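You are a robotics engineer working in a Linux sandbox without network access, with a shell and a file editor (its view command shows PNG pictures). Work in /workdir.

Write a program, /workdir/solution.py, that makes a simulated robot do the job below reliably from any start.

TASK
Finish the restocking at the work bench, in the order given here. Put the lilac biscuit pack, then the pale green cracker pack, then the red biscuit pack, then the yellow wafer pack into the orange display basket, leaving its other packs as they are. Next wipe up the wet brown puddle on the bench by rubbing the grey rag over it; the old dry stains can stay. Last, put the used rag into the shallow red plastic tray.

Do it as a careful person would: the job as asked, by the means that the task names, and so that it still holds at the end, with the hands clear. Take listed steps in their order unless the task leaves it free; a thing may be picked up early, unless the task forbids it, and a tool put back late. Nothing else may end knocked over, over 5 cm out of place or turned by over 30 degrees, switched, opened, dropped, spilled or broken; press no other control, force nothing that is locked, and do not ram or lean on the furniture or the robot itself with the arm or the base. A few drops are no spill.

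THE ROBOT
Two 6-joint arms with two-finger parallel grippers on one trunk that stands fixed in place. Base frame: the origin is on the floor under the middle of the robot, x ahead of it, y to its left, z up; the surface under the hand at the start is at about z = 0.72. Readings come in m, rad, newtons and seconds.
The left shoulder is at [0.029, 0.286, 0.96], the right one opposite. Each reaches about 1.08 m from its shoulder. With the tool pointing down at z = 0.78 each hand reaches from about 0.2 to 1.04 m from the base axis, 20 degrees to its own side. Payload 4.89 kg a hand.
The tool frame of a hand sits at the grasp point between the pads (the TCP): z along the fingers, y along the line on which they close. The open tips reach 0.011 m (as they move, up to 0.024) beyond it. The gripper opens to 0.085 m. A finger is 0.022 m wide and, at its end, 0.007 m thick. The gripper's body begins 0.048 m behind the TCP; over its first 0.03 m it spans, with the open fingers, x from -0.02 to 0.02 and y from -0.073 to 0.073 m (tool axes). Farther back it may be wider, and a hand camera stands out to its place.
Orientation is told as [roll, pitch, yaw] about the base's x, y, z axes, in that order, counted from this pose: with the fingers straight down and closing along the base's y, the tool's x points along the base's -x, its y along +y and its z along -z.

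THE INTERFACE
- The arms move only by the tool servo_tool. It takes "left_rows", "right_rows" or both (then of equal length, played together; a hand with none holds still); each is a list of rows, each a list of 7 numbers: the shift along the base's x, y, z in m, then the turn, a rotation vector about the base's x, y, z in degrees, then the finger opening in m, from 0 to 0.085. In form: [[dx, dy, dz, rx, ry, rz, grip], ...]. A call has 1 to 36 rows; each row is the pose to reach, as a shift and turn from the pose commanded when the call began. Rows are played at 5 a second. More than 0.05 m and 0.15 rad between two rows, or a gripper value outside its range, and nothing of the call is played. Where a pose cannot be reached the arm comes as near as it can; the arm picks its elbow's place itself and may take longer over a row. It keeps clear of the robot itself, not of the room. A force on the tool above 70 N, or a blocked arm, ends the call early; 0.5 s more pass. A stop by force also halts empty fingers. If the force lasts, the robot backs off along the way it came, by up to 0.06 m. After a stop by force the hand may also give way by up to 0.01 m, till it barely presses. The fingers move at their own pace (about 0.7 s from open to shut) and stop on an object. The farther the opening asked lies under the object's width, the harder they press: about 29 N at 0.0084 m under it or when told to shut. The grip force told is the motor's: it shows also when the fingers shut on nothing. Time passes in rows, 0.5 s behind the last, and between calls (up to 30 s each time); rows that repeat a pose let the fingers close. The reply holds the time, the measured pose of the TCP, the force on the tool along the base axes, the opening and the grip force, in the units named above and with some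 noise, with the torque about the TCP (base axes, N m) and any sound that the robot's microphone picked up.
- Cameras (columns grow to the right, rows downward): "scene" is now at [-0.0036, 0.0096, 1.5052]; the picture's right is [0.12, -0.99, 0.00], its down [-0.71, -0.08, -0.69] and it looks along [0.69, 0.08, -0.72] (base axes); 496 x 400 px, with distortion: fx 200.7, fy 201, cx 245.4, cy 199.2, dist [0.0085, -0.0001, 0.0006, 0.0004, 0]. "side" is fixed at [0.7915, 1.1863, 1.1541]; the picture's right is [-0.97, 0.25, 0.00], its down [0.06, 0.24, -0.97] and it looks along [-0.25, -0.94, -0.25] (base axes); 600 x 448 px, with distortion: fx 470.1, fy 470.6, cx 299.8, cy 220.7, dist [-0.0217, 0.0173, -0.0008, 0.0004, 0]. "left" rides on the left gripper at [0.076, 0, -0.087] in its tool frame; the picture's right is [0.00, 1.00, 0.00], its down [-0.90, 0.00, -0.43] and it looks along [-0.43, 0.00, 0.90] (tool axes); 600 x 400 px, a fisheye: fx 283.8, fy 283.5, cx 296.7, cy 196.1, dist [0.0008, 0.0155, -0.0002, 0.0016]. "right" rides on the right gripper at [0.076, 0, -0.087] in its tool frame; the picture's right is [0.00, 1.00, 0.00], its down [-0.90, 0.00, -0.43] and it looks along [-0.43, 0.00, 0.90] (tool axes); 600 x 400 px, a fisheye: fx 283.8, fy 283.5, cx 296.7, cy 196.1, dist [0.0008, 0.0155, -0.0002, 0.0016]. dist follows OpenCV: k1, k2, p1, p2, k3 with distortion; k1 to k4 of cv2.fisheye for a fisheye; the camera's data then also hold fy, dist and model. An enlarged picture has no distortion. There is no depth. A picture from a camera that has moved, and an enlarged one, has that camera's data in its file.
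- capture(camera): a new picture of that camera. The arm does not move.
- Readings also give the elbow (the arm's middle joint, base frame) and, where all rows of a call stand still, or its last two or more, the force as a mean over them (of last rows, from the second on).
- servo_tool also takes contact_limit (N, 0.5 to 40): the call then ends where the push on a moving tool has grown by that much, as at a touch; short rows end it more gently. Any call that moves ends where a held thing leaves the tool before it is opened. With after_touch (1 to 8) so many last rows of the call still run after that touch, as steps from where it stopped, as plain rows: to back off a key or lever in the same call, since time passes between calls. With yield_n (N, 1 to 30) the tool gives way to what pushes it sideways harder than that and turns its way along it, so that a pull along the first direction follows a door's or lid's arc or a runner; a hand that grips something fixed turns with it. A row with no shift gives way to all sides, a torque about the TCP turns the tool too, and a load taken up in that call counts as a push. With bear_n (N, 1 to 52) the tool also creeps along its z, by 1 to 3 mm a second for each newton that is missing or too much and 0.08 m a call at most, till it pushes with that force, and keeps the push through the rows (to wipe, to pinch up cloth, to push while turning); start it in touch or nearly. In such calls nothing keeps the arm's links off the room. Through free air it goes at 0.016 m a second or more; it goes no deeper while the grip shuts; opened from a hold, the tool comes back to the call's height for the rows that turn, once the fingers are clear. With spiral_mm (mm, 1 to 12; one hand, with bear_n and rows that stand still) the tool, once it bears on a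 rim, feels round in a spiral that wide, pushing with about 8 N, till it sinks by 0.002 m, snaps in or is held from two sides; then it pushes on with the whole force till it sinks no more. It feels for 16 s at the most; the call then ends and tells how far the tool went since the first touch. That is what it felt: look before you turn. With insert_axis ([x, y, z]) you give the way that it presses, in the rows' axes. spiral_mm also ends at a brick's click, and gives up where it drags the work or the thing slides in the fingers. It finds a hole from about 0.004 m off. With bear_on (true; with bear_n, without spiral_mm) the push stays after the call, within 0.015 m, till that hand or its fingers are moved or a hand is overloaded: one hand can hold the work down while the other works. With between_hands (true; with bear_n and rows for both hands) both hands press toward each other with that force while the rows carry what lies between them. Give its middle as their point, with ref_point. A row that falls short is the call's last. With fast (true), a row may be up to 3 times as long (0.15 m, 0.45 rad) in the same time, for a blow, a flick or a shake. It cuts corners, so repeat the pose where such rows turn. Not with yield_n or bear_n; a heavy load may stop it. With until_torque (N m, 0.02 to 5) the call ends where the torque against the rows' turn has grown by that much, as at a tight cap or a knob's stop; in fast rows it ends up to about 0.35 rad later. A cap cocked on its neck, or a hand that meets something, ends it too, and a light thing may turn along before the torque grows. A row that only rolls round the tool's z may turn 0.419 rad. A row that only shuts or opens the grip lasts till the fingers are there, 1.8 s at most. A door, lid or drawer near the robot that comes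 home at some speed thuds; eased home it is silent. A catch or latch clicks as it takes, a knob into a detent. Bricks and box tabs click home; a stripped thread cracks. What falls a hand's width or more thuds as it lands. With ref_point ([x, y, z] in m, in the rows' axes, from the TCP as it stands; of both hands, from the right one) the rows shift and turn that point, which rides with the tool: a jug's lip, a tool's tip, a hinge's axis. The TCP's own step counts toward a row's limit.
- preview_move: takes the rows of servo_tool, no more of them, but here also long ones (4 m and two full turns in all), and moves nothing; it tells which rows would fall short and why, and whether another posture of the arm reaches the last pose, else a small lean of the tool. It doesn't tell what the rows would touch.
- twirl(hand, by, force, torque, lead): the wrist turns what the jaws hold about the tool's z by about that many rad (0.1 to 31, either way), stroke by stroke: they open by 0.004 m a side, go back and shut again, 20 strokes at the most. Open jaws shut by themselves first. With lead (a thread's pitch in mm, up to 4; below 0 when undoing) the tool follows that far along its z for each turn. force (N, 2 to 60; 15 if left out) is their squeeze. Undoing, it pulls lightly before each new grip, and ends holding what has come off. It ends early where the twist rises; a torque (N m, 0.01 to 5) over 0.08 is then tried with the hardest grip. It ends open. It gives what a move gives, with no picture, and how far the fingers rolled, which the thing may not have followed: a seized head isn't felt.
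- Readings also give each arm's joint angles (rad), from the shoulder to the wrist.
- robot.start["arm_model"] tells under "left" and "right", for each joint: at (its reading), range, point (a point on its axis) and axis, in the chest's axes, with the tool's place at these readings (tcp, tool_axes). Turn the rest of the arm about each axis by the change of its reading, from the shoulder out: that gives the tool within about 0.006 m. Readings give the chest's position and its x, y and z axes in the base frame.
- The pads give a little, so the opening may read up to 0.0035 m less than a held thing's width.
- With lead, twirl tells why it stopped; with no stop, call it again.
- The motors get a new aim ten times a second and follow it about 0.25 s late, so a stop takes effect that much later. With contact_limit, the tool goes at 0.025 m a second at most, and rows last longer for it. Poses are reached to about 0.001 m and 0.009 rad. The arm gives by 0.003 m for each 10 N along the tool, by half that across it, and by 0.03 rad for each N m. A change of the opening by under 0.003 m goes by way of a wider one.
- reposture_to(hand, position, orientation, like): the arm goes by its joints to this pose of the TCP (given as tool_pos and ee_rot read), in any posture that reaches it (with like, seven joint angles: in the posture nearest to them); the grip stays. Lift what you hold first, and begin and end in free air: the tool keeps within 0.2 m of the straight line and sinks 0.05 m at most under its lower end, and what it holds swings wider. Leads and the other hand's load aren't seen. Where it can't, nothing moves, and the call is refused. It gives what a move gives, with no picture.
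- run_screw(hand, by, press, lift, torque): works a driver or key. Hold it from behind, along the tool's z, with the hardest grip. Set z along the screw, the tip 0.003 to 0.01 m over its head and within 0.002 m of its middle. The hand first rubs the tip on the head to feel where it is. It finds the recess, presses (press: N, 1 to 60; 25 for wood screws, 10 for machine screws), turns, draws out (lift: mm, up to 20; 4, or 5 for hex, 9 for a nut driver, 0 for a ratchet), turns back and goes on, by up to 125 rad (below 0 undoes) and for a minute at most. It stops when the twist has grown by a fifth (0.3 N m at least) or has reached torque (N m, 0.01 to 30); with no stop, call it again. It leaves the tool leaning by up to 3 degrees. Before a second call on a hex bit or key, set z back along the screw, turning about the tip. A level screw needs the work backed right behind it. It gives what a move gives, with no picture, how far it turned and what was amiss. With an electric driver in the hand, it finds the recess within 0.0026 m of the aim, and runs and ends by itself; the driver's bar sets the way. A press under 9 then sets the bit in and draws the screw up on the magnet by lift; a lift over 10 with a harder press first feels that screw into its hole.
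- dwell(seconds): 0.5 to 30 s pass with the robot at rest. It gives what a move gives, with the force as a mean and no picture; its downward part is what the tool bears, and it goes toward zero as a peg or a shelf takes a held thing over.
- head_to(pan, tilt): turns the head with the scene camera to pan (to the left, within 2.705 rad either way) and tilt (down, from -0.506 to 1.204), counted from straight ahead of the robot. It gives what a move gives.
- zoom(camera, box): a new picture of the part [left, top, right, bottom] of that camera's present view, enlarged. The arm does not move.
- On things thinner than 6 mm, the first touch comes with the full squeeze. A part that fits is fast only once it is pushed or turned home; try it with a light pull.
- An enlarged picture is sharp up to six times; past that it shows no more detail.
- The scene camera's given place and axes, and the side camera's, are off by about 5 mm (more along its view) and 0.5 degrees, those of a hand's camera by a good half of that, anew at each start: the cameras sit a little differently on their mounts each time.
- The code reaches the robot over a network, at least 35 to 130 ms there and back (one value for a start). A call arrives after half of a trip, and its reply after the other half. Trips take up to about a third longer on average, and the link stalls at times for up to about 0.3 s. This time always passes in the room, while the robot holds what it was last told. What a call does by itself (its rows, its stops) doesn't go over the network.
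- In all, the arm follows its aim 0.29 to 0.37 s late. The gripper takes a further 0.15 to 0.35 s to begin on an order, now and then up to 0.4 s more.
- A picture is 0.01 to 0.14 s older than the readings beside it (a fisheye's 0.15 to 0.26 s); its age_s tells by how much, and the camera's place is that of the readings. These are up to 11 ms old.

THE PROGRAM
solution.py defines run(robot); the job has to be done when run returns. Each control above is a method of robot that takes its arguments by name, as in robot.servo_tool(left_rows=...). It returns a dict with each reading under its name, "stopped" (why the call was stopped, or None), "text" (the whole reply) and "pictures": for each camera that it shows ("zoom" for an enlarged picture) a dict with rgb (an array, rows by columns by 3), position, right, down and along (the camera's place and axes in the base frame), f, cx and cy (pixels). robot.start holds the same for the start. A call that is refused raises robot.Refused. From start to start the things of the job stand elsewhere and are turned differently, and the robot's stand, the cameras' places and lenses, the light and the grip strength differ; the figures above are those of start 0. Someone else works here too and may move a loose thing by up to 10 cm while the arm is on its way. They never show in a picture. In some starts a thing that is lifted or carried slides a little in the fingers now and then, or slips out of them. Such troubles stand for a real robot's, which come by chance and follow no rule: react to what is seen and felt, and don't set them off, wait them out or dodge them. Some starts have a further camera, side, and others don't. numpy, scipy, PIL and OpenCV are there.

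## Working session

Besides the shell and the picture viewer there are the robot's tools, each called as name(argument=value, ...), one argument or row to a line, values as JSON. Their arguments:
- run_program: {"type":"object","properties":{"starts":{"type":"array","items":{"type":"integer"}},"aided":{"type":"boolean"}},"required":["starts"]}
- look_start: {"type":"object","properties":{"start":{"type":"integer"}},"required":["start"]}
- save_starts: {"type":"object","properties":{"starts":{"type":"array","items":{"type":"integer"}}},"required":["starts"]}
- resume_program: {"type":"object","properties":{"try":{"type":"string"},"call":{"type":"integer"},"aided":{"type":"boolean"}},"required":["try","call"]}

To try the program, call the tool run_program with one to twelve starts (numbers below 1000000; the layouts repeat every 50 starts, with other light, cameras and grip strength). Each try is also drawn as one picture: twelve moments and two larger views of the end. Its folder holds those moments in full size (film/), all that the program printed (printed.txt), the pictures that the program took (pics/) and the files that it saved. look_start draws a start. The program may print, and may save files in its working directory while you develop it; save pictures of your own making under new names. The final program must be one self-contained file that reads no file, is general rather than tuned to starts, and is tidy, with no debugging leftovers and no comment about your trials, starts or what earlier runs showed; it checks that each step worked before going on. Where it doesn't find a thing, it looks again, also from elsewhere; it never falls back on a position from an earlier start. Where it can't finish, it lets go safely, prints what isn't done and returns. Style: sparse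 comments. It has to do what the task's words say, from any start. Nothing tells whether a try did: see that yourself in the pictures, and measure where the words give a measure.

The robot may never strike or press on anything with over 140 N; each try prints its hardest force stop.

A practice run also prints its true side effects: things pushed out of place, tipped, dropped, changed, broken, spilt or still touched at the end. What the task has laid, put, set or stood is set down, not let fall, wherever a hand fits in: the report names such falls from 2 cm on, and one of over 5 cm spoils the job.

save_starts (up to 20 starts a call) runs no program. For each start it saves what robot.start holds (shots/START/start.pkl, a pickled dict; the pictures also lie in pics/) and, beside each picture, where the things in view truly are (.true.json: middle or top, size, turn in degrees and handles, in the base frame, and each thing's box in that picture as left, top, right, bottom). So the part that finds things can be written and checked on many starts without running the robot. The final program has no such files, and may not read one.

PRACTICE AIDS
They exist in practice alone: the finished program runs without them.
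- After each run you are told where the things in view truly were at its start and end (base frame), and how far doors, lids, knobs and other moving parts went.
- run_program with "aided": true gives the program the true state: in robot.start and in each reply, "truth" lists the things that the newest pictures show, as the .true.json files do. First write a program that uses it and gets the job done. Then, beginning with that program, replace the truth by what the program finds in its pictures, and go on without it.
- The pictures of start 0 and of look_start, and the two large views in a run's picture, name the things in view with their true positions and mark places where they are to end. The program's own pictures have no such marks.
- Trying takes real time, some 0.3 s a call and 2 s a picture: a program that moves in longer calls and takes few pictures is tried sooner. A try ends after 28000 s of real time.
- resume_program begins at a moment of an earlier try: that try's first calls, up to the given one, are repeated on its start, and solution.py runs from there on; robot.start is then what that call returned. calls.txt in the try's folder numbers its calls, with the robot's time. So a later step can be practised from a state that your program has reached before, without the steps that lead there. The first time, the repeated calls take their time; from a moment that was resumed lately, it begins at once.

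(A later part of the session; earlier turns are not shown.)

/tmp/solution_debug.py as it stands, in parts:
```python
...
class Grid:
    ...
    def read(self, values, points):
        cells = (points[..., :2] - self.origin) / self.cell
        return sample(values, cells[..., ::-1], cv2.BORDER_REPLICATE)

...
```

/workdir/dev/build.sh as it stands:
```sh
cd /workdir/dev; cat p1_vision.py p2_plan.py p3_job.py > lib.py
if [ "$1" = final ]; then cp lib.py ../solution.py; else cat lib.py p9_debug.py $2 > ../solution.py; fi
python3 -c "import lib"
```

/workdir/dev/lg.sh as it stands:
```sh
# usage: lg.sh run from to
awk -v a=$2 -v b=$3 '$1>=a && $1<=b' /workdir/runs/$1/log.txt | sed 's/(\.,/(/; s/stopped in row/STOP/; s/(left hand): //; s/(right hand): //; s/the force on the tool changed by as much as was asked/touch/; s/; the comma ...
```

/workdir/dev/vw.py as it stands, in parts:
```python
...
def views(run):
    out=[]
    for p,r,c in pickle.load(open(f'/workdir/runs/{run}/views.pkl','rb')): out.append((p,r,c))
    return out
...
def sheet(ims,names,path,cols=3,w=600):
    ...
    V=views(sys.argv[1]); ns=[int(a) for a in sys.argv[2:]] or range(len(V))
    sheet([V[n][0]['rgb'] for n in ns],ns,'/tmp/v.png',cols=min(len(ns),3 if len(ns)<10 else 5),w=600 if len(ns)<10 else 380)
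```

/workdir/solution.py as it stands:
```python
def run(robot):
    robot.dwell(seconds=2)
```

resume_program(
  try="026_start66",
  call=35,
  aided=true,
)

```text
start 66: the program ran to its end; ended at 88 s after 1 calls; force stops 0; side effects: cracker was dropped, not set down; cracker pack was let fall 12 cm into its place; picture: runs/027_start66/film.png
truly, at the start (base frame, m): tea biscuit pack middle [0.645, -0.1, 0.725], turned 123.0 degrees; orange display basket top [0.91, -0.082, 0.726], turned 90.0 degrees; cracker pack middle [0.455, -0.425, 0.725], turned 178.0 degrees; cream biscuit pack middle [0.308, -0.084, 0.727], turned 75.0 degrees; wafer pack middle [0.583, -0.329, 0.725], turned -164.0 degrees; dust rag middle [0.626, 0.287, 0.733], its own corners [[0.628, 0.264, 0.723], [0.496, 0.293, 0.723], [0.69, 0.42, 0.724], [0.715, 0.187, 0.725]], 62% lying open; red tray top [0.342, 0.409, 0.724], turned -88.0 degrees
truly, at the end (base frame, m): tea biscuit pack middle [0.965, -0.021, 0.731], turned -142.0 degrees; orange display basket top [0.91, -0.082, 0.726], turned 90.0 degrees; cracker pack middle [0.809, -0.076, 0.731], turned -92.0 degrees; cream biscuit pack middle [0.308, -0.084, 0.727], turned 75.0 degrees; wafer pack middle [0.583, -0.329, 0.725], turned -164.0 degrees; dust rag middle [0.626, 0.287, 0.733], its own corners [[0.628, 0.264, 0.723], [0.496, 0.293, 0.723], [0.69, 0.42, 0.724], [0.715, 0.187, 0.725]], 62% lying open; red tray top [0.342, 0.409, 0.724], turned -88.0 degrees; display basket middle [0.904, -0.082, 0.802], turned 90.0 degrees; cake bar middle [0.848, 0.054, 0.752], turned 90.0 degrees; cake bar middle [0.828, 0.051, 0.752], turned 90.0 degrees; cake bar middle [0.809, 0.052, 0.752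], turned 90.0 degrees; sandwich biscuit pack middle [0.866, -0.191, 0.753], turned 88.0 degrees; sandwich biscuit pack middle [0.851, -0.192, 0.753], turned 88.0 degrees; sandwich biscuit pack middle [0.882, -0.194, 0.753], turned 89.0 degrees; sandwich biscuit pack middle [0.835, -0.19, 0.753], turned 89.0 degrees; sandwich biscuit pack middle [0.897, -0.193, 0.753], turned 89.0 degrees
```

```bash
cd /workdir && awk '$2>150 && $2<192' runs/026_start66/calls.txt | tr '\n' ';'; echo; cd dev; sh lg.sh 026_start66 187 262 170
```

```text
52 152.3 s servo_tool;53 152.4 s capture;54 155.6 s servo_tool;55 165.4 s servo_tool;56 169.9 s servo_tool;57 169.9 s capture;58 171.8 s preview_move;59 173.3 s servo_tool;60 174.9 s servo_tool;61 175.0 s capture;62 178.3 s servo_tool;63 181.0 s servo_tool;64 181.1 s capture;65 183.9 s servo_tool;66 186.0 s servo_tool;67 187.3 s servo_tool;68 190.1 s servo_tool;69 190.2 s capture;
 187.3   play right 2  [0.869 -0.058 0.745] [-0.002 0.129 1.615] err0 F [0.1, 0.4, -0.1] w 0.0756 0.1
 190.1   play right 11  [0.857 -0.064 0.943] [-0.002 0.129 1.615] err1 F [-0.3, -0.2, -0.6] w 0.0756 0.1
 190.1 shows_at (V20,green,[0.868 -0.061 1.614],0.7370) -> True
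 190.1 lay (green,P(0.1271,0.0010)) -> True
 190.1 plan (left,red) -> Plan(left lean-16 sh-2 spot[0.069 -0.041 -2.434] rpy[0.006 -0.321 -0.865] place[0.948 -0.008 0.761] clr22 sc7)
 190.1 plan (right,red) -> Plan(right lean16 sh0 spot[0.062 -0.049 2.267] rpy[0.000 0.278 -2.445] place[0.957 -0.025 0.761] clr22 sc8)
 200.1   play right 23  [0.384 -0.074 0.965] [0.005 0.246 -1.066] err2 F [-0.5, 0.0, -0.7] w 0.0777 0.1
 203.6   play right 14  [0.303 -0.085 0.799] [-0.002 0.279 -1.829] err2 F [0.2, -1.1, -0.2] w 0.0777 0.0
 203.6 find_on_bench (V21,red,0.4500,.,[0.306 -0.080 1.309]) -> ([0.309 -0.083 1.313],0.7200,0.9982,2.7823)
 205.6   play right 4  [0.308 -0.088 0.763] [-0.002 0.279 -1.829] err2 F [-0.7, 0.8, 0.2] w 0.0777 0.1
 207.1   play right 4 {'contact_limit': 4} [0.308 -0.089 0.744] [-0.002 0.279 -1.829] err1 F [-0.4, 0.1, -0.5] w 0.0777 0.0
 207.1 find_on_bench (V22,red,0.4500,.,[0.309 -0.083 1.313]) -> ([0.308 -0.084 1.313],0.7200,0.8225,2.3032)
 209.6   play right 2  [0.308 -0.089 0.744] [-0.002 0.279 -1.829] err0 F [0.9, -0.9, -0.3] w 0.0558 24.9
 209.6 pick (red,P) -> (0.2791,-0.0002)
 215.3   play right 25  [0.920 -0.041 0.946] [0.003 0.277 -2.442] err2 F [0.5, 0.7, -1.0] w 0.0558 25.4
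 215.3 inhand ([0.000 0.001 0.000],0,0.6727,1.8768)
 215.3 grip_in_hand (V23,red,(0.2791,-0.0002),[0.920 -0.041 0.946],[0.003 0.277 -2.442]) -> (0.2791,-0.0007)
 215.3 basket_has_moved (V23,[0.912 -0.083 1.571]) -> False
 218.1   play right 9  [0.953 -0.026 0.788] [0.003 0.277 -2.442] err2 F [0.0, -0.2, -0.7] w 0.0558 24.7
 220.3   play right 9 {'contact_limit': 2.5} [0.955 -0.026 0.764] [0.002 0.277 -2.444] err15 F [0.0, 0.4, 1.6] w 0.0558 24.7 STOP 8 touch
 220.3 lower (right,P) -> 0.0027
 221.9   play right 2  [0.955 -0.025 0.764] [0.003 0.277 -2.444] err1 F [0.1, -0.3, -0.2] w 0.0625 0.0
 224.8   play right 11  [0.923 -0.042 0.947] [0.003 0.277 -2.444] err2 F [-0.1, -0.2, 0.1] w 0.0625 0.0
 224.8 shows_at (V24,red,[0.961 -0.022 3.838],0.7527) -> True
 224.8 lay (red,P(0.2791,-0.0002)) -> True
 224.8 plan (left,yellow) -> Plan(left lean-19 sh-0 spot[0.062 -0.049 -2.062] rpy[-0.011 -0.347 -0.487] place[0.955 -0.017 0.777] clr22 sc-0)
 224.8 plan (right,yellow) -> Plan(right lean16 sh-0 spot[0.062 -0.050 2.200] rpy[-0.000 0.280 -2.513] place[0.957 -0.024 0.777] clr22 sc1)
 235.6   play right 20  [0.575 -0.323 0.799] [-0.002 0.286 -2.887] err1 F [-0.4, 0.1, -0.4] w 0.0778 0.0
 235.6 find_on_bench (V25,yellow,0.4500,.,[0.580 -0.323 0.256]) -> ([0.584 -0.329 0.277],0.7200,0.9434,2.5374)
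 237.7   play right 4  [0.579 -0.331 0.765] [0.004 0.274 -2.869] err1 F [-0.7, 0.3, 0.3] w 0.0778 0.0
 239.3   play right 5 {'contact_limit': 4} [0.580 -0.330 0.744] [0.004 0.274 -2.869] err1 F [0.6, -0.4, -0.2] w 0.0778 0.1
 239.3 find_on_bench (V26,yellow,0.4500,.,[0.584 -0.329 0.277]) -> ([0.584 -0.329 0.270],0.7200,0.7451,2.1898)
 242.0   play right 2  [0.580 -0.330 0.744] [0.005 0.274 -2.869] err0 F [-0.2, 1.0, -0.9] w 0.0548 25.2
 242.0 pick (yellow,P) -> (0.2803,-0.0009)
 246.9   play right 21  [0.935 -0.032 0.947] [-0.006 0.278 -2.508] err2 F [0.5, -0.6, 0.5] w 0.0548 23.9
 246.9 inhand ([0.000 0.001 -0.006],0,0.6597,1.7835)
 246.9 grip_in_hand (V27,yellow,(0.2803,-0.0009),[0.935 -0.032 0.947],[-0.006 0.278 -2.508]) -> (0.2803,-0.0011)
 246.9 basket_has_moved (V27,[0.912 -0.083 1.571]) -> False
 249.6   play right 8  [0.955 -0.026 0.801] [-0.006 0.279 -2.508] err1 F [-0.4, -0.1, -0.3] w 0.0548 24.9
 252.0   play right 9 {'contact_limit': 2.5} [0.957 -0.025 0.775] [-0.004 0.279 -2.508] err10 F [-0.2, 0.2, 1.6] w 0.0548 24.6 STOP 9 touch
 252.0 lower (right,P) -> -0.0018
 253.4   play right 2  [0.956 -0.025 0.775] [-0.004 0.279 -2.508] err1 F [-0.2, -1.0, -0.6] w 0.0626 0.0
 256.1   play right 10  [0.937 -0.034 0.948] [-0.004 0.279 -2.508] err1 F [-0.4, 0.9, 0.6] w 0.0626 0.1
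 256.1 shows_at (V28,yellow,[0.962 -0.021 3.770],0.7617) -> True
 256.1 lay (yellow,P(0.2803,-0.0009)) -> True
 261.7   play right 24  [0.469 -0.559 1.070] [-0.004 -0.002 0.000] err2 F [0.0, 0.5, 0.7] w 0.0625 0.1
```

resume_program(
  try="026_start69",
  call=34,
  aided=true,
)

```text
start 69: the program ran to its end; ended at 90 s after 1 calls; force stops 0; side effects: cracker was dropped, not set down; cracker pack was let fall 20 cm into its place; picture: runs/028_start69/film.png
truly, at the start (base frame, m): tea biscuit pack middle [0.615, 0.055, 0.725], turned 16.0 degrees; orange display basket top [0.91, 0.018, 0.726], turned 90.0 degrees; cracker pack middle [0.353, -0.352, 0.725], turned -49.0 degrees; cream biscuit pack middle [0.458, -0.118, 0.727], turned -155.0 degrees; wafer pack middle [0.493, -0.38, 0.725], turned 14.0 degrees; dust rag middle [0.626, 0.387, 0.733], its own corners [[0.628, 0.364, 0.723], [0.496, 0.392, 0.723], [0.69, 0.519, 0.724], [0.715, 0.286, 0.725]], 62% lying open; red tray top [0.324, 0.369, 0.724], turned 90.0 degrees; cake bar middle [0.789, 0.151, 0.752], turned 90.0 degrees
truly, at the end (base frame, m): tea biscuit pack middle [0.963, 0.123, 0.731], turned 150.0 degrees; orange display basket top [0.91, 0.018, 0.726], turned 90.0 degrees; cracker pack middle [0.821, 0.022, 0.731], turned 114.0 degrees; cream biscuit pack middle [0.458, -0.118, 0.727], turned -155.0 degrees; wafer pack middle [0.493, -0.38, 0.725], turned 14.0 degrees; dust rag middle [0.626, 0.387, 0.733], its own corners [[0.628, 0.364, 0.723], [0.496, 0.392, 0.723], [0.69, 0.519, 0.724], [0.715, 0.286, 0.725]], 62% lying open; red tray top [0.324, 0.369, 0.724], turned 90.0 degrees; display basket middle [0.904, 0.018, 0.802], turned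 90.0 degrees; cake bar middle [0.848, 0.154, 0.752], turned 90.0 degrees; cake bar middle [0.828, 0.151, 0.752], turned 90.0 degrees; cake bar middle [0.809, 0.152, 0.752], turned 90.0 degrees; cake bar middle [0.789, 0.151, 0.752], turned 90.0 degrees; sandwich biscuit pack middle [0.866, -0.091, 0.753], turned 88.0 degrees; sandwich biscuit pack middle [0.913, -0.09, 0.753], turned 89.0 degrees; sandwich biscuit pack middle [0.882, -0.095, 0.753], turned 89.0 degrees; sandwich biscuit pack middle [0.897, -0.094, 0.753], turned 89.0 degrees
```

resume_program(
  try="026_start66",
  call=54,
  aided=true,
)

```text
start 66: the program ran to its end; ended at 155 s after 1 calls; force stops 1, the hardest at 74 N; side effects: basket was pushed out of place; cracker pack was let fall 3 cm into its place; picture: runs/029_start66/film.png
truly, at the start (base frame, m): tea biscuit pack middle [0.645, -0.1, 0.725], turned 123.0 degrees; orange display basket top [0.91, -0.082, 0.726], turned 90.0 degrees; cracker pack middle [0.455, -0.425, 0.725], turned 178.0 degrees; cream biscuit pack middle [0.308, -0.084, 0.727], turned 75.0 degrees; wafer pack middle [0.583, -0.329, 0.725], turned -164.0 degrees; dust rag middle [0.626, 0.287, 0.733], its own corners [[0.628, 0.264, 0.723], [0.496, 0.293, 0.723], [0.69, 0.42, 0.724], [0.715, 0.187, 0.725]], 62% lying open; red tray top [0.342, 0.409, 0.724], turned -88.0 degrees
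truly, at the end (base frame, m): tea biscuit pack middle [0.946, -0.05, 0.731], turned -145.0 degrees; orange display basket top [0.853, -0.114, 0.726], turned 89.0 degrees; cracker pack middle [0.861, -0.086, 0.731], turned -82.0 degrees; cream biscuit pack middle [0.308, -0.084, 0.727], turned 75.0 degrees; wafer pack middle [0.583, -0.329, 0.725], turned -164.0 degrees; dust rag middle [0.626, 0.287, 0.733], its own corners [[0.628, 0.264, 0.723], [0.496, 0.293, 0.723], [0.69, 0.42, 0.724], [0.715, 0.187, 0.725]], 62% lying open; red tray top [0.342, 0.409, 0.724], turned -88.0 degrees; display basket middle [0.847, -0.114, 0.802], turned 89.0 degrees; cake bar middle [0.802, 0.021, 0.746], turned 89.0 degrees; cake bar middle [0.835, 0.024, 0.735], turned 89.0 degrees; cake bar middle [0.773, 0.023, 0.747], turned 89.0 degrees; sandwich biscuit pack middle [0.87, -0.222, 0.75], turned 89.0 degrees; sandwich biscuit pack middle [0.888, -0.222, 0.75], turned 89.0 degrees; sandwich biscuit pack middle [0.853, -0.225, 0.75], turned 89.0 degrees; sandwich biscuit pack middle [0.906, -0.226, 0.75], turned 89.0 degrees; sandwich biscuit pack middle [0.835, -0.225, 0.75], turned 89.0 degrees
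```

resume_program(
  try="026_start66",
  call=68,
  aided=true,
)

```text
start 66: the program ran to its end; ended at 182 s after 1 calls; force stops 0; side effects: basket was pushed out of place; picture: runs/030_start66/film.png
truly, at the start (base frame, m): tea biscuit pack middle [0.645, -0.1, 0.725], turned 123.0 degrees; orange display basket top [0.91, -0.082, 0.726], turned 90.0 degrees; cracker pack middle [0.455, -0.425, 0.725], turned 178.0 degrees; cream biscuit pack middle [0.308, -0.084, 0.727], turned 75.0 degrees; wafer pack middle [0.583, -0.329, 0.725], turned -164.0 degrees; dust rag middle [0.626, 0.287, 0.733], its own corners [[0.628, 0.264, 0.723], [0.496, 0.293, 0.723], [0.69, 0.42, 0.724], [0.715, 0.187, 0.725]], 62% lying open; red tray top [0.342, 0.409, 0.724], turned -88.0 degrees
truly, at the end (base frame, m): tea biscuit pack middle [0.948, -0.026, 0.731], turned -157.0 degrees; orange display basket top [0.853, -0.114, 0.726], turned 89.0 degrees; cracker pack middle [0.882, -0.075, 0.731], turned -67.0 degrees; cream biscuit pack middle [0.308, -0.084, 0.727], turned 75.0 degrees; wafer pack middle [0.583, -0.329, 0.725], turned -164.0 degrees; dust rag middle [0.626, 0.287, 0.733], its own corners [[0.628, 0.264, 0.723], [0.496, 0.293, 0.723], [0.69, 0.42, 0.724], [0.715, 0.187, 0.725]], 62% lying open; red tray top [0.342, 0.409, 0.724], turned -88.0 degrees; display basket middle [0.847, -0.114, 0.802], turned 89.0 degrees; sandwich biscuit pack middle [0.87, -0.222, 0.75], turned 89.0 degrees; sandwich biscuit pack middle [0.853, -0.225, 0.75], turned 89.0 degrees; sandwich biscuit pack middle [0.818, -0.222, 0.75], turned 89.0 degrees; sandwich biscuit pack middle [0.835, -0.225, 0.75], turned 89.0 degrees; sandwich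 biscuit pack middle [0.888, -0.222, 0.75], turned 89.0 degrees; sandwich biscuit pack middle [0.8, -0.222, 0.75], turned 89.0 degrees; sandwich biscuit pack middle [0.782, -0.22, 0.75], turned 89.0 degrees; sandwich biscuit pack middle [0.906, -0.226, 0.75], turned 89.0 degrees
```

```bash
cd /workdir/dev && sh build.sh && cmp ../solution.py /tmp/solution_debug.py; cat > pud.py <<'E'
# before / after pictures of the puddle, the last view into the basket and of the tray, for each run of a batch
from vw import *
import re
ims=[];names=[]
for r in sys.argv[1:]:
    run=r.replace('s','_start'); V=views(run)
    log=open(f'/workdir/runs/{run}/log.txt').read()
    k=int(re.findall(r'find_puddle \(V(\d+)\)',log)[-1])
    first=next(v for v in V[k+1:] if v[2]=='scene')
    same=[v for v in V[k+1:] if v[2]=='scene' and np.allclose(v[0]['along'],first[0]['along'],atol=0.02)]
    b=int(re.findall(r'shows_at \(V(\d+)',log)[-1])
    ims+=[V[b][0]['rgb'],same[0][0]['rgb'],same[-1][0]['rgb'],V[-1][0]['rgb']]; names+=[r+' basket','before','after','tray']
sheet(ims,names,'/tmp/v.png',cols=8,w=245)
E
python3 pud.py 026s63 026s64 026s65 026s66 026s67 026s68 026s69 026s70 026s71 026s72 026s84 026s85
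```

```text
(no output)
```

View /tmp/v.png

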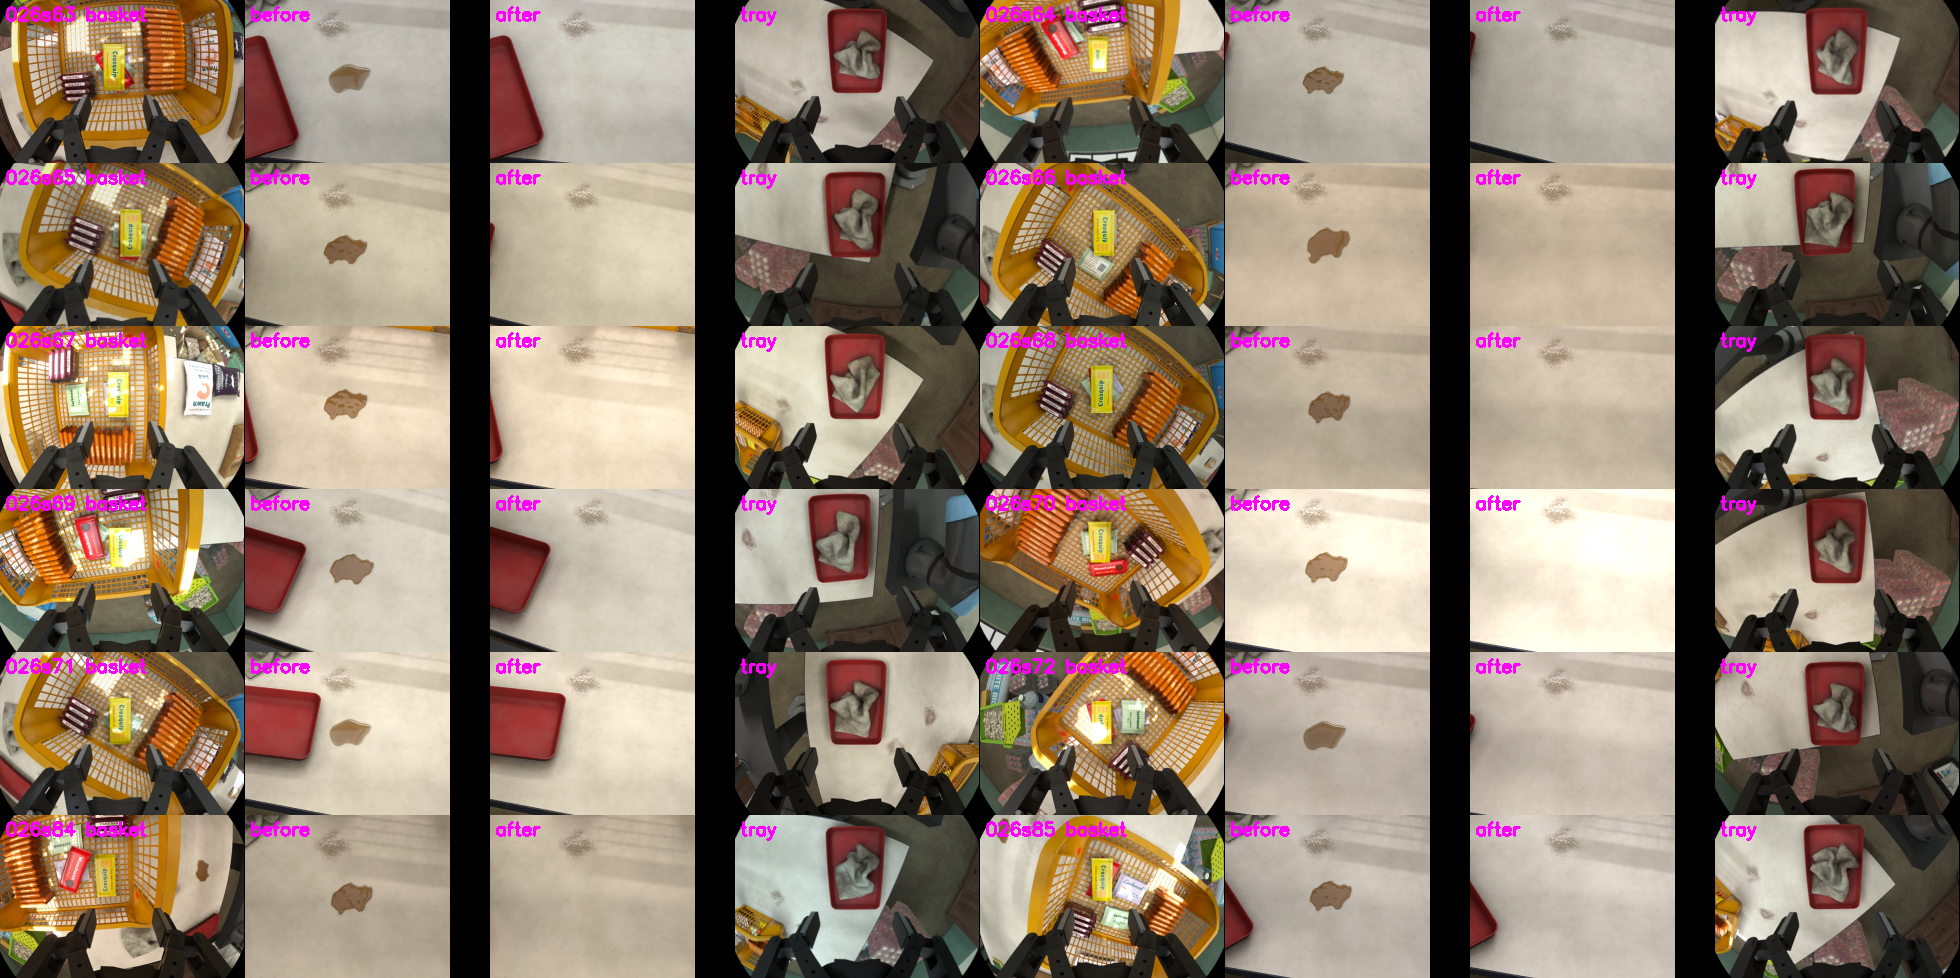

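run_program(
  starts=[73,74,75,76,77,78,79,80,81,82,83,86],
)

```text
start 73: the program ran to its end; ended at 264 s after 110 calls; force stops 0; side effects: none; picture: runs/031_start73/film.png
truly, at the start (base frame, m): tea biscuit pack middle [0.698, -0.1, 0.725], turned 156.0 degrees; orange display basket top [1.01, -0.032, 0.726], turned 90.0 degrees; cracker pack middle [0.544, -0.423, 0.725], turned -164.0 degrees; cream biscuit pack middle [0.461, -0.235, 0.727], turned 102.0 degrees; wafer pack middle [0.613, -0.291, 0.725], turned -4.0 degrees; dust rag middle [0.726, 0.337, 0.733], its own corners [[0.728, 0.314, 0.723], [0.596, 0.342, 0.723], [0.79, 0.469, 0.724], [0.815, 0.236, 0.725]], 62% lying open; red tray top [0.424, 0.397, 0.724], turned -164.0 degrees; crisp bag middle [0.725, -0.64, 0.745], turned 94.0 degrees
truly, at the end (base frame, m): tea biscuit pack middle [0.962, -0.01, 0.731], turned -91.0 degrees; orange display basket top [1.01, -0.032, 0.726], turned 90.0 degrees; cracker pack middle [0.962, -0.012, 0.742], turned -90.0 degrees; cream biscuit pack middle [0.957, -0.004, 0.754], turned 32.0 degrees; wafer pack middle [0.96, -0.01, 0.765], turned -178.0 degrees; dust rag middle [0.427, 0.403, 0.744], its own corners [[0.45, 0.391, 0.741], [0.362, 0.386, 0.727], [0.417, 0.386, 0.727], [0.514, 0.363, 0.73]], 29% lying open; red tray top [0.424, 0.397, 0.724], turned -164.0 degrees; plastic tray middle [0.424, 0.397, 0.734], turned -164.0 degrees; sponge middle [0.42, -0.77, 0.736]; crisp bag middle [0.725, -0.64, 0.745], turned 94.0 degrees; cardboard tray middle [0.726, -0.715, 0.759], turned 90.0 degrees

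start 74: the program ran to its end; ended at 265 s after 109 calls; force stops 0; side effects: none; picture: runs/031_start74/film.png
truly, at the start (base frame, m): tea biscuit pack middle [0.581, -0.005, 0.725], turned -178.0 degrees; orange display basket top [1.01, 0.018, 0.726], turned 90.0 degrees; cracker pack middle [0.35, -0.236, 0.725], turned 72.0 degrees; cream biscuit pack middle [0.451, -0.378, 0.727], turned -87.0 degrees; wafer pack middle [0.713, -0.108, 0.725], turned 151.0 degrees; dust rag middle [0.726, 0.387, 0.733], its own corners [[0.728, 0.364, 0.723], [0.596, 0.392, 0.723], [0.79, 0.519, 0.724], [0.815, 0.286, 0.725]], 62% lying open; red tray top [0.432, 0.479, 0.724], turned -91.0 degrees
truly, at the end (base frame, m): tea biscuit pack middle [0.961, 0.044, 0.731], turned -81.0 degrees; cracker pack middle [0.957, 0.043, 0.742], turned 108.0 degrees; cream biscuit pack middle [0.957, 0.041, 0.754], turned 8.0 degrees; wafer pack middle [1.041, 0.123, 0.73], turned 174.0 degrees; dust rag middle [0.436, 0.489, 0.744], its own corners [[0.456, 0.496, 0.738], [0.414, 0.426, 0.726], [0.455, 0.483, 0.726], [0.508, 0.538, 0.731]], 29% lying open; red tray top [0.432, 0.479, 0.724], turned -91.0 degrees; plastic tray middle [0.432, 0.479, 0.734], turned -91.0 degrees; sponge middle [0.42, -0.72, 0.736]; crisp bag middle [0.725, -0.59, 0.745], turned 94.0 degrees; cake bar middle [0.65, -0.75, 0.733], turned 96.0 degrees; cardboard tray middle [0.726, -0.665, 0.759], turned 90.0 degrees

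start 75: the program ran to its end; ended at 411 s after 169 calls; force stops 0; side effects: none; picture: runs/031_start75/film.png
truly, at the start (base frame, m): tea biscuit pack middle [0.618, -0.053, 0.725], turned 127.0 degrees; orange display basket top [0.96, -0.032, 0.726], turned 90.0 degrees; cracker pack middle [0.496, -0.348, 0.725], turned -131.0 degrees; cream biscuit pack middle [0.348, -0.151, 0.727], turned 61.0 degrees; wafer pack middle [0.641, -0.288, 0.725], turned 16.0 degrees; dust rag middle [0.676, 0.337, 0.733], its own corners [[0.678, 0.314, 0.723], [0.546, 0.342, 0.723], [0.74, 0.469, 0.724], [0.765, 0.236, 0.725]], 62% lying open; red tray top [0.441, 0.408, 0.724], turned -94.0 degrees
truly, at the end (base frame, m): tea biscuit pack middle [0.94, -0.001, 0.731], turned 59.0 degrees; cracker pack middle [0.941, 0.001, 0.742], turned -46.0 degrees; cream biscuit pack middle [0.993, 0.077, 0.732], turned 138.0 degrees; wafer pack middle [0.94, 0.002, 0.752], turned 37.0 degrees; dust rag middle [0.443, 0.396, 0.744], its own corners [[0.424, 0.438, 0.754], [0.466, 0.365, 0.728], [0.438, 0.392, 0.727], [0.43, 0.48, 0.728]], 27% lying open; red tray top [0.441, 0.408, 0.724], turned -94.0 degrees; plastic tray middle [0.441, 0.408, 0.734], turned -94.0 degrees; crisp bag middle [0.675, -0.64, 0.745], turned 94.0 degrees; sponge middle [0.37, -0.77, 0.736]; cardboard tray middle [0.676, -0.715, 0.759], turned 90.0 degrees; cake bar middle [0.6, -0.8, 0.733], turned 96.0 degrees

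start 76: the program ran to its end; ended at 288 s after 118 calls; force stops 0; side effects: none; picture: runs/031_start76/film.png
truly, at the start (base frame, m): tea biscuit pack middle [0.524, -0.034, 0.725], turned -180.0 degrees; orange display basket top [0.96, -0.032, 0.726], turned 90.0 degrees; cracker pack middle [0.301, -0.138, 0.725], turned 164.0 degrees; cream biscuit pack middle [0.418, -0.253, 0.727], turned -90.0 degrees; wafer pack middle [0.541, -0.252, 0.725], turned -67.0 degrees; dust rag middle [0.676, 0.337, 0.733], its own corners [[0.678, 0.314, 0.723], [0.546, 0.342, 0.723], [0.74, 0.469, 0.724], [0.765, 0.236, 0.725]], 62% lying open; red tray top [0.365, 0.322, 0.724], turned 53.0 degrees
truly, at the end (base frame, m): tea biscuit pack middle [0.981, 0.054, 0.731], turned -28.0 degrees; orange display basket top [0.96, -0.032, 0.726], turned 90.0 degrees; cracker pack middle [0.905, -0.002, 0.731], turned 114.0 degrees; cream biscuit pack middle [0.909, 0.003, 0.743], turned -137.0 degrees; wafer pack middle [0.907, -0.007, 0.754], turned -1.0 degrees; dust rag middle [0.365, 0.331, 0.748], its own corners [[0.376, 0.321, 0.74], [0.311, 0.308, 0.727], [0.377, 0.314, 0.727], [0.447, 0.329, 0.727]], 25% lying open; red tray top [0.365, 0.322, 0.724], turned 53.0 degrees; crisp bag middle [0.675, -0.64, 0.745], turned 94.0 degrees; sponge middle [0.37, -0.77, 0.736]; cardboard tray middle [0.676, -0.715, 0.759], turned 90.0 degrees; plastic tray middle [0.365, 0.322, 0.734], turned 53.0 degrees; cake bar middle [0.6, -0.8, 0.733], turned 96.0 degrees

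start 77: the program ran to its end; ended at 401 s after 159 calls; force stops 0; side effects: none; picture: runs/031_start77/film.png
truly, at the start (base frame, m): tea biscuit pack middle [0.676, -0.111, 0.725], turned 65.0 degrees; orange display basket top [0.96, -0.032, 0.726], turned 90.0 degrees; cracker pack middle [0.387, -0.065, 0.725], turned 108.0 degrees; cream biscuit pack middle [0.43, -0.384, 0.727], turned 42.0 degrees; wafer pack middle [0.64, -0.324, 0.725], turned -161.0 degrees; dust rag middle [0.676, 0.337, 0.733], its own corners [[0.678, 0.314, 0.723], [0.546, 0.342, 0.723], [0.74, 0.469, 0.724], [0.765, 0.236, 0.725]], 62% lying open; red tray top [0.348, 0.377, 0.724], turned 111.0 degrees; crisp bag middle [0.675, -0.64, 0.745], turned 94.0 degrees
truly, at the end (base frame, m): tea biscuit pack middle [0.936, 0.004, 0.731], turned -52.0 degrees; orange display basket top [0.96, -0.032, 0.726], turned 90.0 degrees; cracker pack middle [0.944, 0.002, 0.742], turned 137.0 degrees; cream biscuit pack middle [1.0, 0.067, 0.732], turned 143.0 degrees; wafer pack middle [0.943, 0.003, 0.752], turned -144.0 degrees; dust rag middle [0.34, 0.374, 0.747], its own corners [[0.331, 0.361, 0.738], [0.329, 0.437, 0.727], [0.314, 0.375, 0.727], [0.3, 0.293, 0.733]], 26% lying open; red tray top [0.348, 0.377, 0.724], turned 111.0 degrees; crisp bag middle [0.675, -0.64, 0.745], turned 94.0 degrees; plastic tray middle [0.348, 0.377, 0.734], turned 111.0 degrees; sponge middle [0.37, -0.77, 0.736]; cardboard tray middle [0.676, -0.715, 0.759], turned 90.0 degrees; cake bar middle [0.6, -0.8, 0.733], turned 96.0 degrees

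start 78: the program ran to its end; ended at 381 s after 151 calls; force stops 0; side effects: none; picture: runs/031_start78/film.png
truly, at the start (base frame, m): tea biscuit pack middle [0.656, -0.112, 0.725], turned -135.0 degrees; cracker pack middle [0.382, -0.12, 0.725], turned -166.0 degrees; cream biscuit pack middle [0.488, -0.261, 0.727], turned 126.0 degrees; wafer pack middle [0.689, -0.343, 0.725], turned 71.0 degrees; dust rag middle [0.676, 0.337, 0.733], its own corners [[0.678, 0.314, 0.723], [0.546, 0.342, 0.723], [0.74, 0.469, 0.724], [0.765, 0.236, 0.725]], 62% lying open; red tray top [0.326, 0.361, 0.724], turned 93.0 degrees
truly, at the end (base frame, m): tea biscuit pack middle [0.933, -0.005, 0.731], turned 123.0 degrees; cracker pack middle [0.988, 0.077, 0.731], turned 137.0 degrees; cream biscuit pack middle [0.918, 0.003, 0.743], turned -133.0 degrees; wafer pack middle [0.926, -0.006, 0.754], turned 178.0 degrees; dust rag middle [0.315, 0.373, 0.744], its own corners [[0.328, 0.384, 0.739], [0.307, 0.32, 0.727], [0.325, 0.386, 0.727], [0.372, 0.437, 0.727]], 28% lying open; red tray top [0.326, 0.361, 0.724], turned 93.0 degrees; crisp bag middle [0.675, -0.64, 0.745], turned 94.0 degrees; sponge middle [0.37, -0.77, 0.736]; cardboard tray middle [0.676, -0.715, 0.759], turned 90.0 degrees; plastic tray middle [0.326, 0.361, 0.734], turned 93.0 degrees; cake bar middle [0.6, -0.8, 0.733], turned 96.0 degrees

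start 79: the program ran to its end; ended at 376 s after 163 calls; force stops 0; side effects: none; picture: runs/031_start79/film.png
truly, at the start (base frame, m): tea biscuit pack middle [0.666, -0.254, 0.725], turned -84.0 degrees; orange display basket top [0.931, 0.011, 0.726], turned -179.0 degrees; cracker pack middle [0.512, -0.441, 0.725], turned 147.0 degrees; cream biscuit pack middle [0.48, -0.202, 0.727], turned 101.0 degrees; wafer pack middle [0.77, -0.358, 0.725], turned -167.0 degrees; dust rag middle [0.726, 0.337, 0.733], its own corners [[0.728, 0.314, 0.723], [0.596, 0.343, 0.723], [0.79, 0.47, 0.724], [0.815, 0.237, 0.725]], 62% lying open; red tray top [0.453, 0.409, 0.724], turned 94.0 degrees
truly, at the end (base frame, m): tea biscuit pack middle [0.905, 0.049, 0.731], turned -172.0 degrees; orange display basket top [0.931, 0.011, 0.726], turned -179.0 degrees; cracker pack middle [0.915, -0.046, 0.731], turned -175.0 degrees; cream biscuit pack middle [0.813, 0.041, 0.732], turned 70.0 degrees; wafer pack middle [0.817, 0.048, 0.743], turned -119.0 degrees; dust rag middle [0.457, 0.424, 0.743], its own corners [[0.498, 0.416, 0.733], [0.43, 0.357, 0.728], [0.46, 0.426, 0.728], [0.525, 0.488, 0.739]], 29% lying open; red tray top [0.453, 0.409, 0.724], turned 94.0 degrees; plastic tray middle [0.453, 0.409, 0.734], turned 94.0 degrees; sponge middle [0.42, -0.77, 0.736]; crisp bag middle [0.725, -0.64, 0.745], turned 94.0 degrees; cardboard tray middle [0.726, -0.715, 0.759], turned 90.0 degrees
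Stopped: the rag could not be picked up. Not done: put the rag into the tray.

start 80: the program ran to its end; ended at 271 s after 109 calls; force stops 0; side effects: none; picture: runs/031_start80/film.png
truly, at the start (base frame, m): tea biscuit pack middle [0.582, -0.053, 0.725], turned -132.0 degrees; orange display basket top [0.96, 0.018, 0.726], turned 90.0 degrees; cracker pack middle [0.295, -0.267, 0.725], turned -60.0 degrees; cream biscuit pack middle [0.424, -0.396, 0.727], turned 112.0 degrees; wafer pack middle [0.687, -0.242, 0.725], turned -116.0 degrees; dust rag middle [0.676, 0.387, 0.733], its own corners [[0.678, 0.364, 0.723], [0.546, 0.392, 0.723], [0.74, 0.519, 0.724], [0.765, 0.286, 0.725]], 62% lying open; red tray top [0.349, 0.439, 0.724], turned -119.0 degrees
truly, at the end (base frame, m): tea biscuit pack middle [0.99, 0.106, 0.731], turned -30.0 degrees; orange display basket top [0.96, 0.018, 0.726], turned 90.0 degrees; cracker pack middle [0.91, 0.039, 0.731], turned 95.0 degrees; cream biscuit pack middle [0.997, 0.105, 0.743], turned 160.0 degrees; wafer pack middle [0.908, 0.038, 0.741], turned -26.0 degrees; dust rag middle [0.34, 0.452, 0.744], its own corners [[0.359, 0.424, 0.729], [0.295, 0.422, 0.727], [0.37, 0.448, 0.727], [0.453, 0.496, 0.73]], 35% lying open; red tray top [0.349, 0.439, 0.724], turned -119.0 degrees; plastic tray middle [0.349, 0.439, 0.734], turned -119.0 degrees; sponge middle [0.37, -0.72, 0.736]; crisp bag middle [0.675, -0.59, 0.745], turned 94.0 degrees; cardboard tray middle [0.676, -0.665, 0.759], turned 90.0 degrees; cake bar middle [0.6, -0.75, 0.733], turned 96.0 degrees

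start 81: the program ran to its end; ended at 266 s after 108 calls; force stops 0; side effects: none; picture: runs/031_start81/film.png
truly, at the start (base frame, m): tea biscuit pack middle [0.583, 0.047, 0.725], turned -116.0 degrees; orange display basket top [0.96, -0.032, 0.726], turned 90.0 degrees; cracker pack middle [0.42, -0.39, 0.725], turned -74.0 degrees; cream biscuit pack middle [0.325, -0.08, 0.727], turned -107.0 degrees; wafer pack middle [0.662, -0.353, 0.725], turned 3.0 degrees; dust rag middle [0.676, 0.337, 0.733], its own corners [[0.678, 0.314, 0.723], [0.546, 0.342, 0.723], [0.74, 0.469, 0.724], [0.765, 0.236, 0.725]], 62% lying open; red tray top [0.363, 0.356, 0.724], turned -153.0 degrees
truly, at the end (base frame, m): tea biscuit pack middle [0.937, 0.006, 0.731], turned -123.0 degrees; orange display basket top [0.96, -0.032, 0.726], turned 90.0 degrees; cracker pack middle [0.935, 0.0, 0.742], turned -55.0 degrees; cream biscuit pack middle [1.009, 0.095, 0.732], turned -165.0 degrees; wafer pack middle [0.935, 0.003, 0.752], turned -146.0 degrees; dust rag middle [0.377, 0.359, 0.747], its own corners [[0.395, 0.334, 0.736], [0.307, 0.361, 0.729], [0.383, 0.34, 0.727], [0.459, 0.323, 0.728]], 26% lying open; red tray top [0.363, 0.356, 0.724], turned -153.0 degrees; crisp bag middle [0.675, -0.64, 0.745], turned 94.0 degrees; sponge middle [0.37, -0.77, 0.736]; plastic tray middle [0.363, 0.356, 0.734], turned -153.0 degrees; cardboard tray middle [0.676, -0.715, 0.759], turned 90.0 degrees; cake bar middle [0.6, -0.8, 0.733], turned 96.0 degrees

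start 82: the program ran to its end; ended at 276 s after 111 calls; force stops 0; side effects: none; picture: runs/031_start82/film.png
truly, at the start (base frame, m): tea biscuit pack middle [0.628, -0.021, 0.725], turned 43.0 degrees; orange display basket top [0.96, -0.032, 0.726], turned 90.0 degrees; cracker pack middle [0.489, -0.196, 0.725], turned -76.0 degrees; cream biscuit pack middle [0.294, -0.16, 0.727], turned 133.0 degrees; wafer pack middle [0.533, -0.445, 0.725], turned 63.0 degrees; dust rag middle [0.676, 0.337, 0.733], its own corners [[0.678, 0.314, 0.723], [0.546, 0.343, 0.723], [0.74, 0.47, 0.724], [0.765, 0.237, 0.725]], 62% lying open; red tray top [0.429, 0.319, 0.724], turned -103.0 degrees
truly, at the end (base frame, m): tea biscuit pack middle [0.936, 0.002, 0.731], turned 60.0 degrees; orange display basket top [0.96, -0.032, 0.726], turned 90.0 degrees; cracker pack middle [0.94, -0.002, 0.742], turned -50.0 degrees; cream biscuit pack middle [0.995, 0.073, 0.732], turned 158.0 degrees; wafer pack middle [0.939, -0.002, 0.752], turned 36.0 degrees; dust rag middle [0.424, 0.323, 0.748], its own corners [[0.422, 0.336, 0.747], [0.408, 0.262, 0.726], [0.43, 0.314, 0.726], [0.494, 0.357, 0.728]], 25% lying open; red tray top [0.429, 0.319, 0.724], turned -103.0 degrees; crisp bag middle [0.675, -0.64, 0.745], turned 94.0 degrees; sponge middle [0.37, -0.77, 0.736]; cardboard tray middle [0.676, -0.715, 0.759], turned 90.0 degrees; plastic tray middle [0.429, 0.319, 0.734], turned -103.0 degrees; cake bar middle [0.6, -0.8, 0.733], turned 96.0 degrees

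start 83: the program ran to its end; ended at 351 s after 138 calls; force stops 0; side effects: none; picture: runs/031_start83/film.png
truly, at the start (base frame, m): tea biscuit pack middle [0.593, -0.073, 0.725], turned -163.0 degrees; orange display basket top [0.91, -0.032, 0.726], turned 90.0 degrees; cracker pack middle [0.379, -0.406, 0.725], turned 137.0 degrees; cream biscuit pack middle [0.312, -0.273, 0.727], turned 29.0 degrees; wafer pack middle [0.63, -0.367, 0.725], turned -91.0 degrees; dust rag middle [0.626, 0.337, 0.733], its own corners [[0.628, 0.314, 0.723], [0.496, 0.342, 0.723], [0.69, 0.469, 0.724], [0.715, 0.236, 0.725]], 62% lying open; red tray top [0.33, 0.317, 0.724], turned 68.0 degrees; cake bar middle [0.789, 0.101, 0.752], turned 90.0 degrees; cake bar middle [0.809, 0.102, 0.752], turned 90.0 degrees
truly, at the end (base frame, m): tea biscuit pack middle [0.952, 0.065, 0.731], turned 151.0 degrees; cracker pack middle [0.887, 0.004, 0.731], turned -52.0 degrees; cream biscuit pack middle [0.972, 0.065, 0.743], turned 141.0 degrees; wafer pack middle [0.91, 0.0, 0.741], turned -8.0 degrees; dust rag middle [0.335, 0.329, 0.742], its own corners [[0.346, 0.319, 0.737], [0.28, 0.285, 0.727], [0.35, 0.319, 0.727], [0.428, 0.351, 0.743]], 32% lying open; red tray top [0.33, 0.317, 0.724], turned 68.0 degrees; crisp bag middle [0.625, -0.64, 0.745], turned 94.0 degrees; cardboard tray middle [0.626, -0.715, 0.759], turned 90.0 degrees; cake bar middle [0.55, -0.8, 0.733], turned 96.0 degrees; sponge middle [0.32, -0.77, 0.736]; plastic tray middle [0.33, 0.317, 0.734], turned 68.0 degrees

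start 86: the program ran to its end; ended at 287 s after 114 calls; force stops 0; side effects: none; picture: runs/031_start86/film.png
truly, at the start (base frame, m): tea biscuit pack middle [0.638, -0.092, 0.725], turned -166.0 degrees; cracker pack middle [0.39, -0.086, 0.725], turned -133.0 degrees; cream biscuit pack middle [0.39, -0.44, 0.727], turned -172.0 degrees; wafer pack middle [0.614, -0.291, 0.725], turned -119.0 degrees; dust rag middle [0.676, 0.337, 0.733], its own corners [[0.678, 0.314, 0.723], [0.546, 0.343, 0.723], [0.74, 0.47, 0.724], [0.765, 0.237, 0.725]], 62% lying open; red tray top [0.341, 0.319, 0.724], turned 104.0 degrees; plastic tray middle [0.341, 0.319, 0.734], turned 104.0 degrees
truly, at the end (base frame, m): tea biscuit pack middle [0.934, 0.001, 0.731], turned -52.0 degrees; cracker pack middle [0.988, 0.082, 0.731], turned 18.0 degrees; cream biscuit pack middle [0.927, 0.008, 0.743], turned 58.0 degrees; wafer pack middle [0.929, 0.001, 0.754], turned -148.0 degrees; dust rag middle [0.349, 0.316, 0.74], its own corners [[0.301, 0.296, 0.727], [0.352, 0.381, 0.727], [0.348, 0.314, 0.727], [0.286, 0.225, 0.738]], 36% lying open; red tray top [0.341, 0.319, 0.724], turned 104.0 degrees; crisp bag middle [0.675, -0.64, 0.745], turned 94.0 degrees; sponge middle [0.37, -0.77, 0.736]; cardboard tray middle [0.676, -0.715, 0.759], turned 90.0 degrees; cake bar middle [0.6, -0.8, 0.733], turned 96.0 degrees; plastic tray middle [0.341, 0.319, 0.734], turned 104.0 degrees
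```

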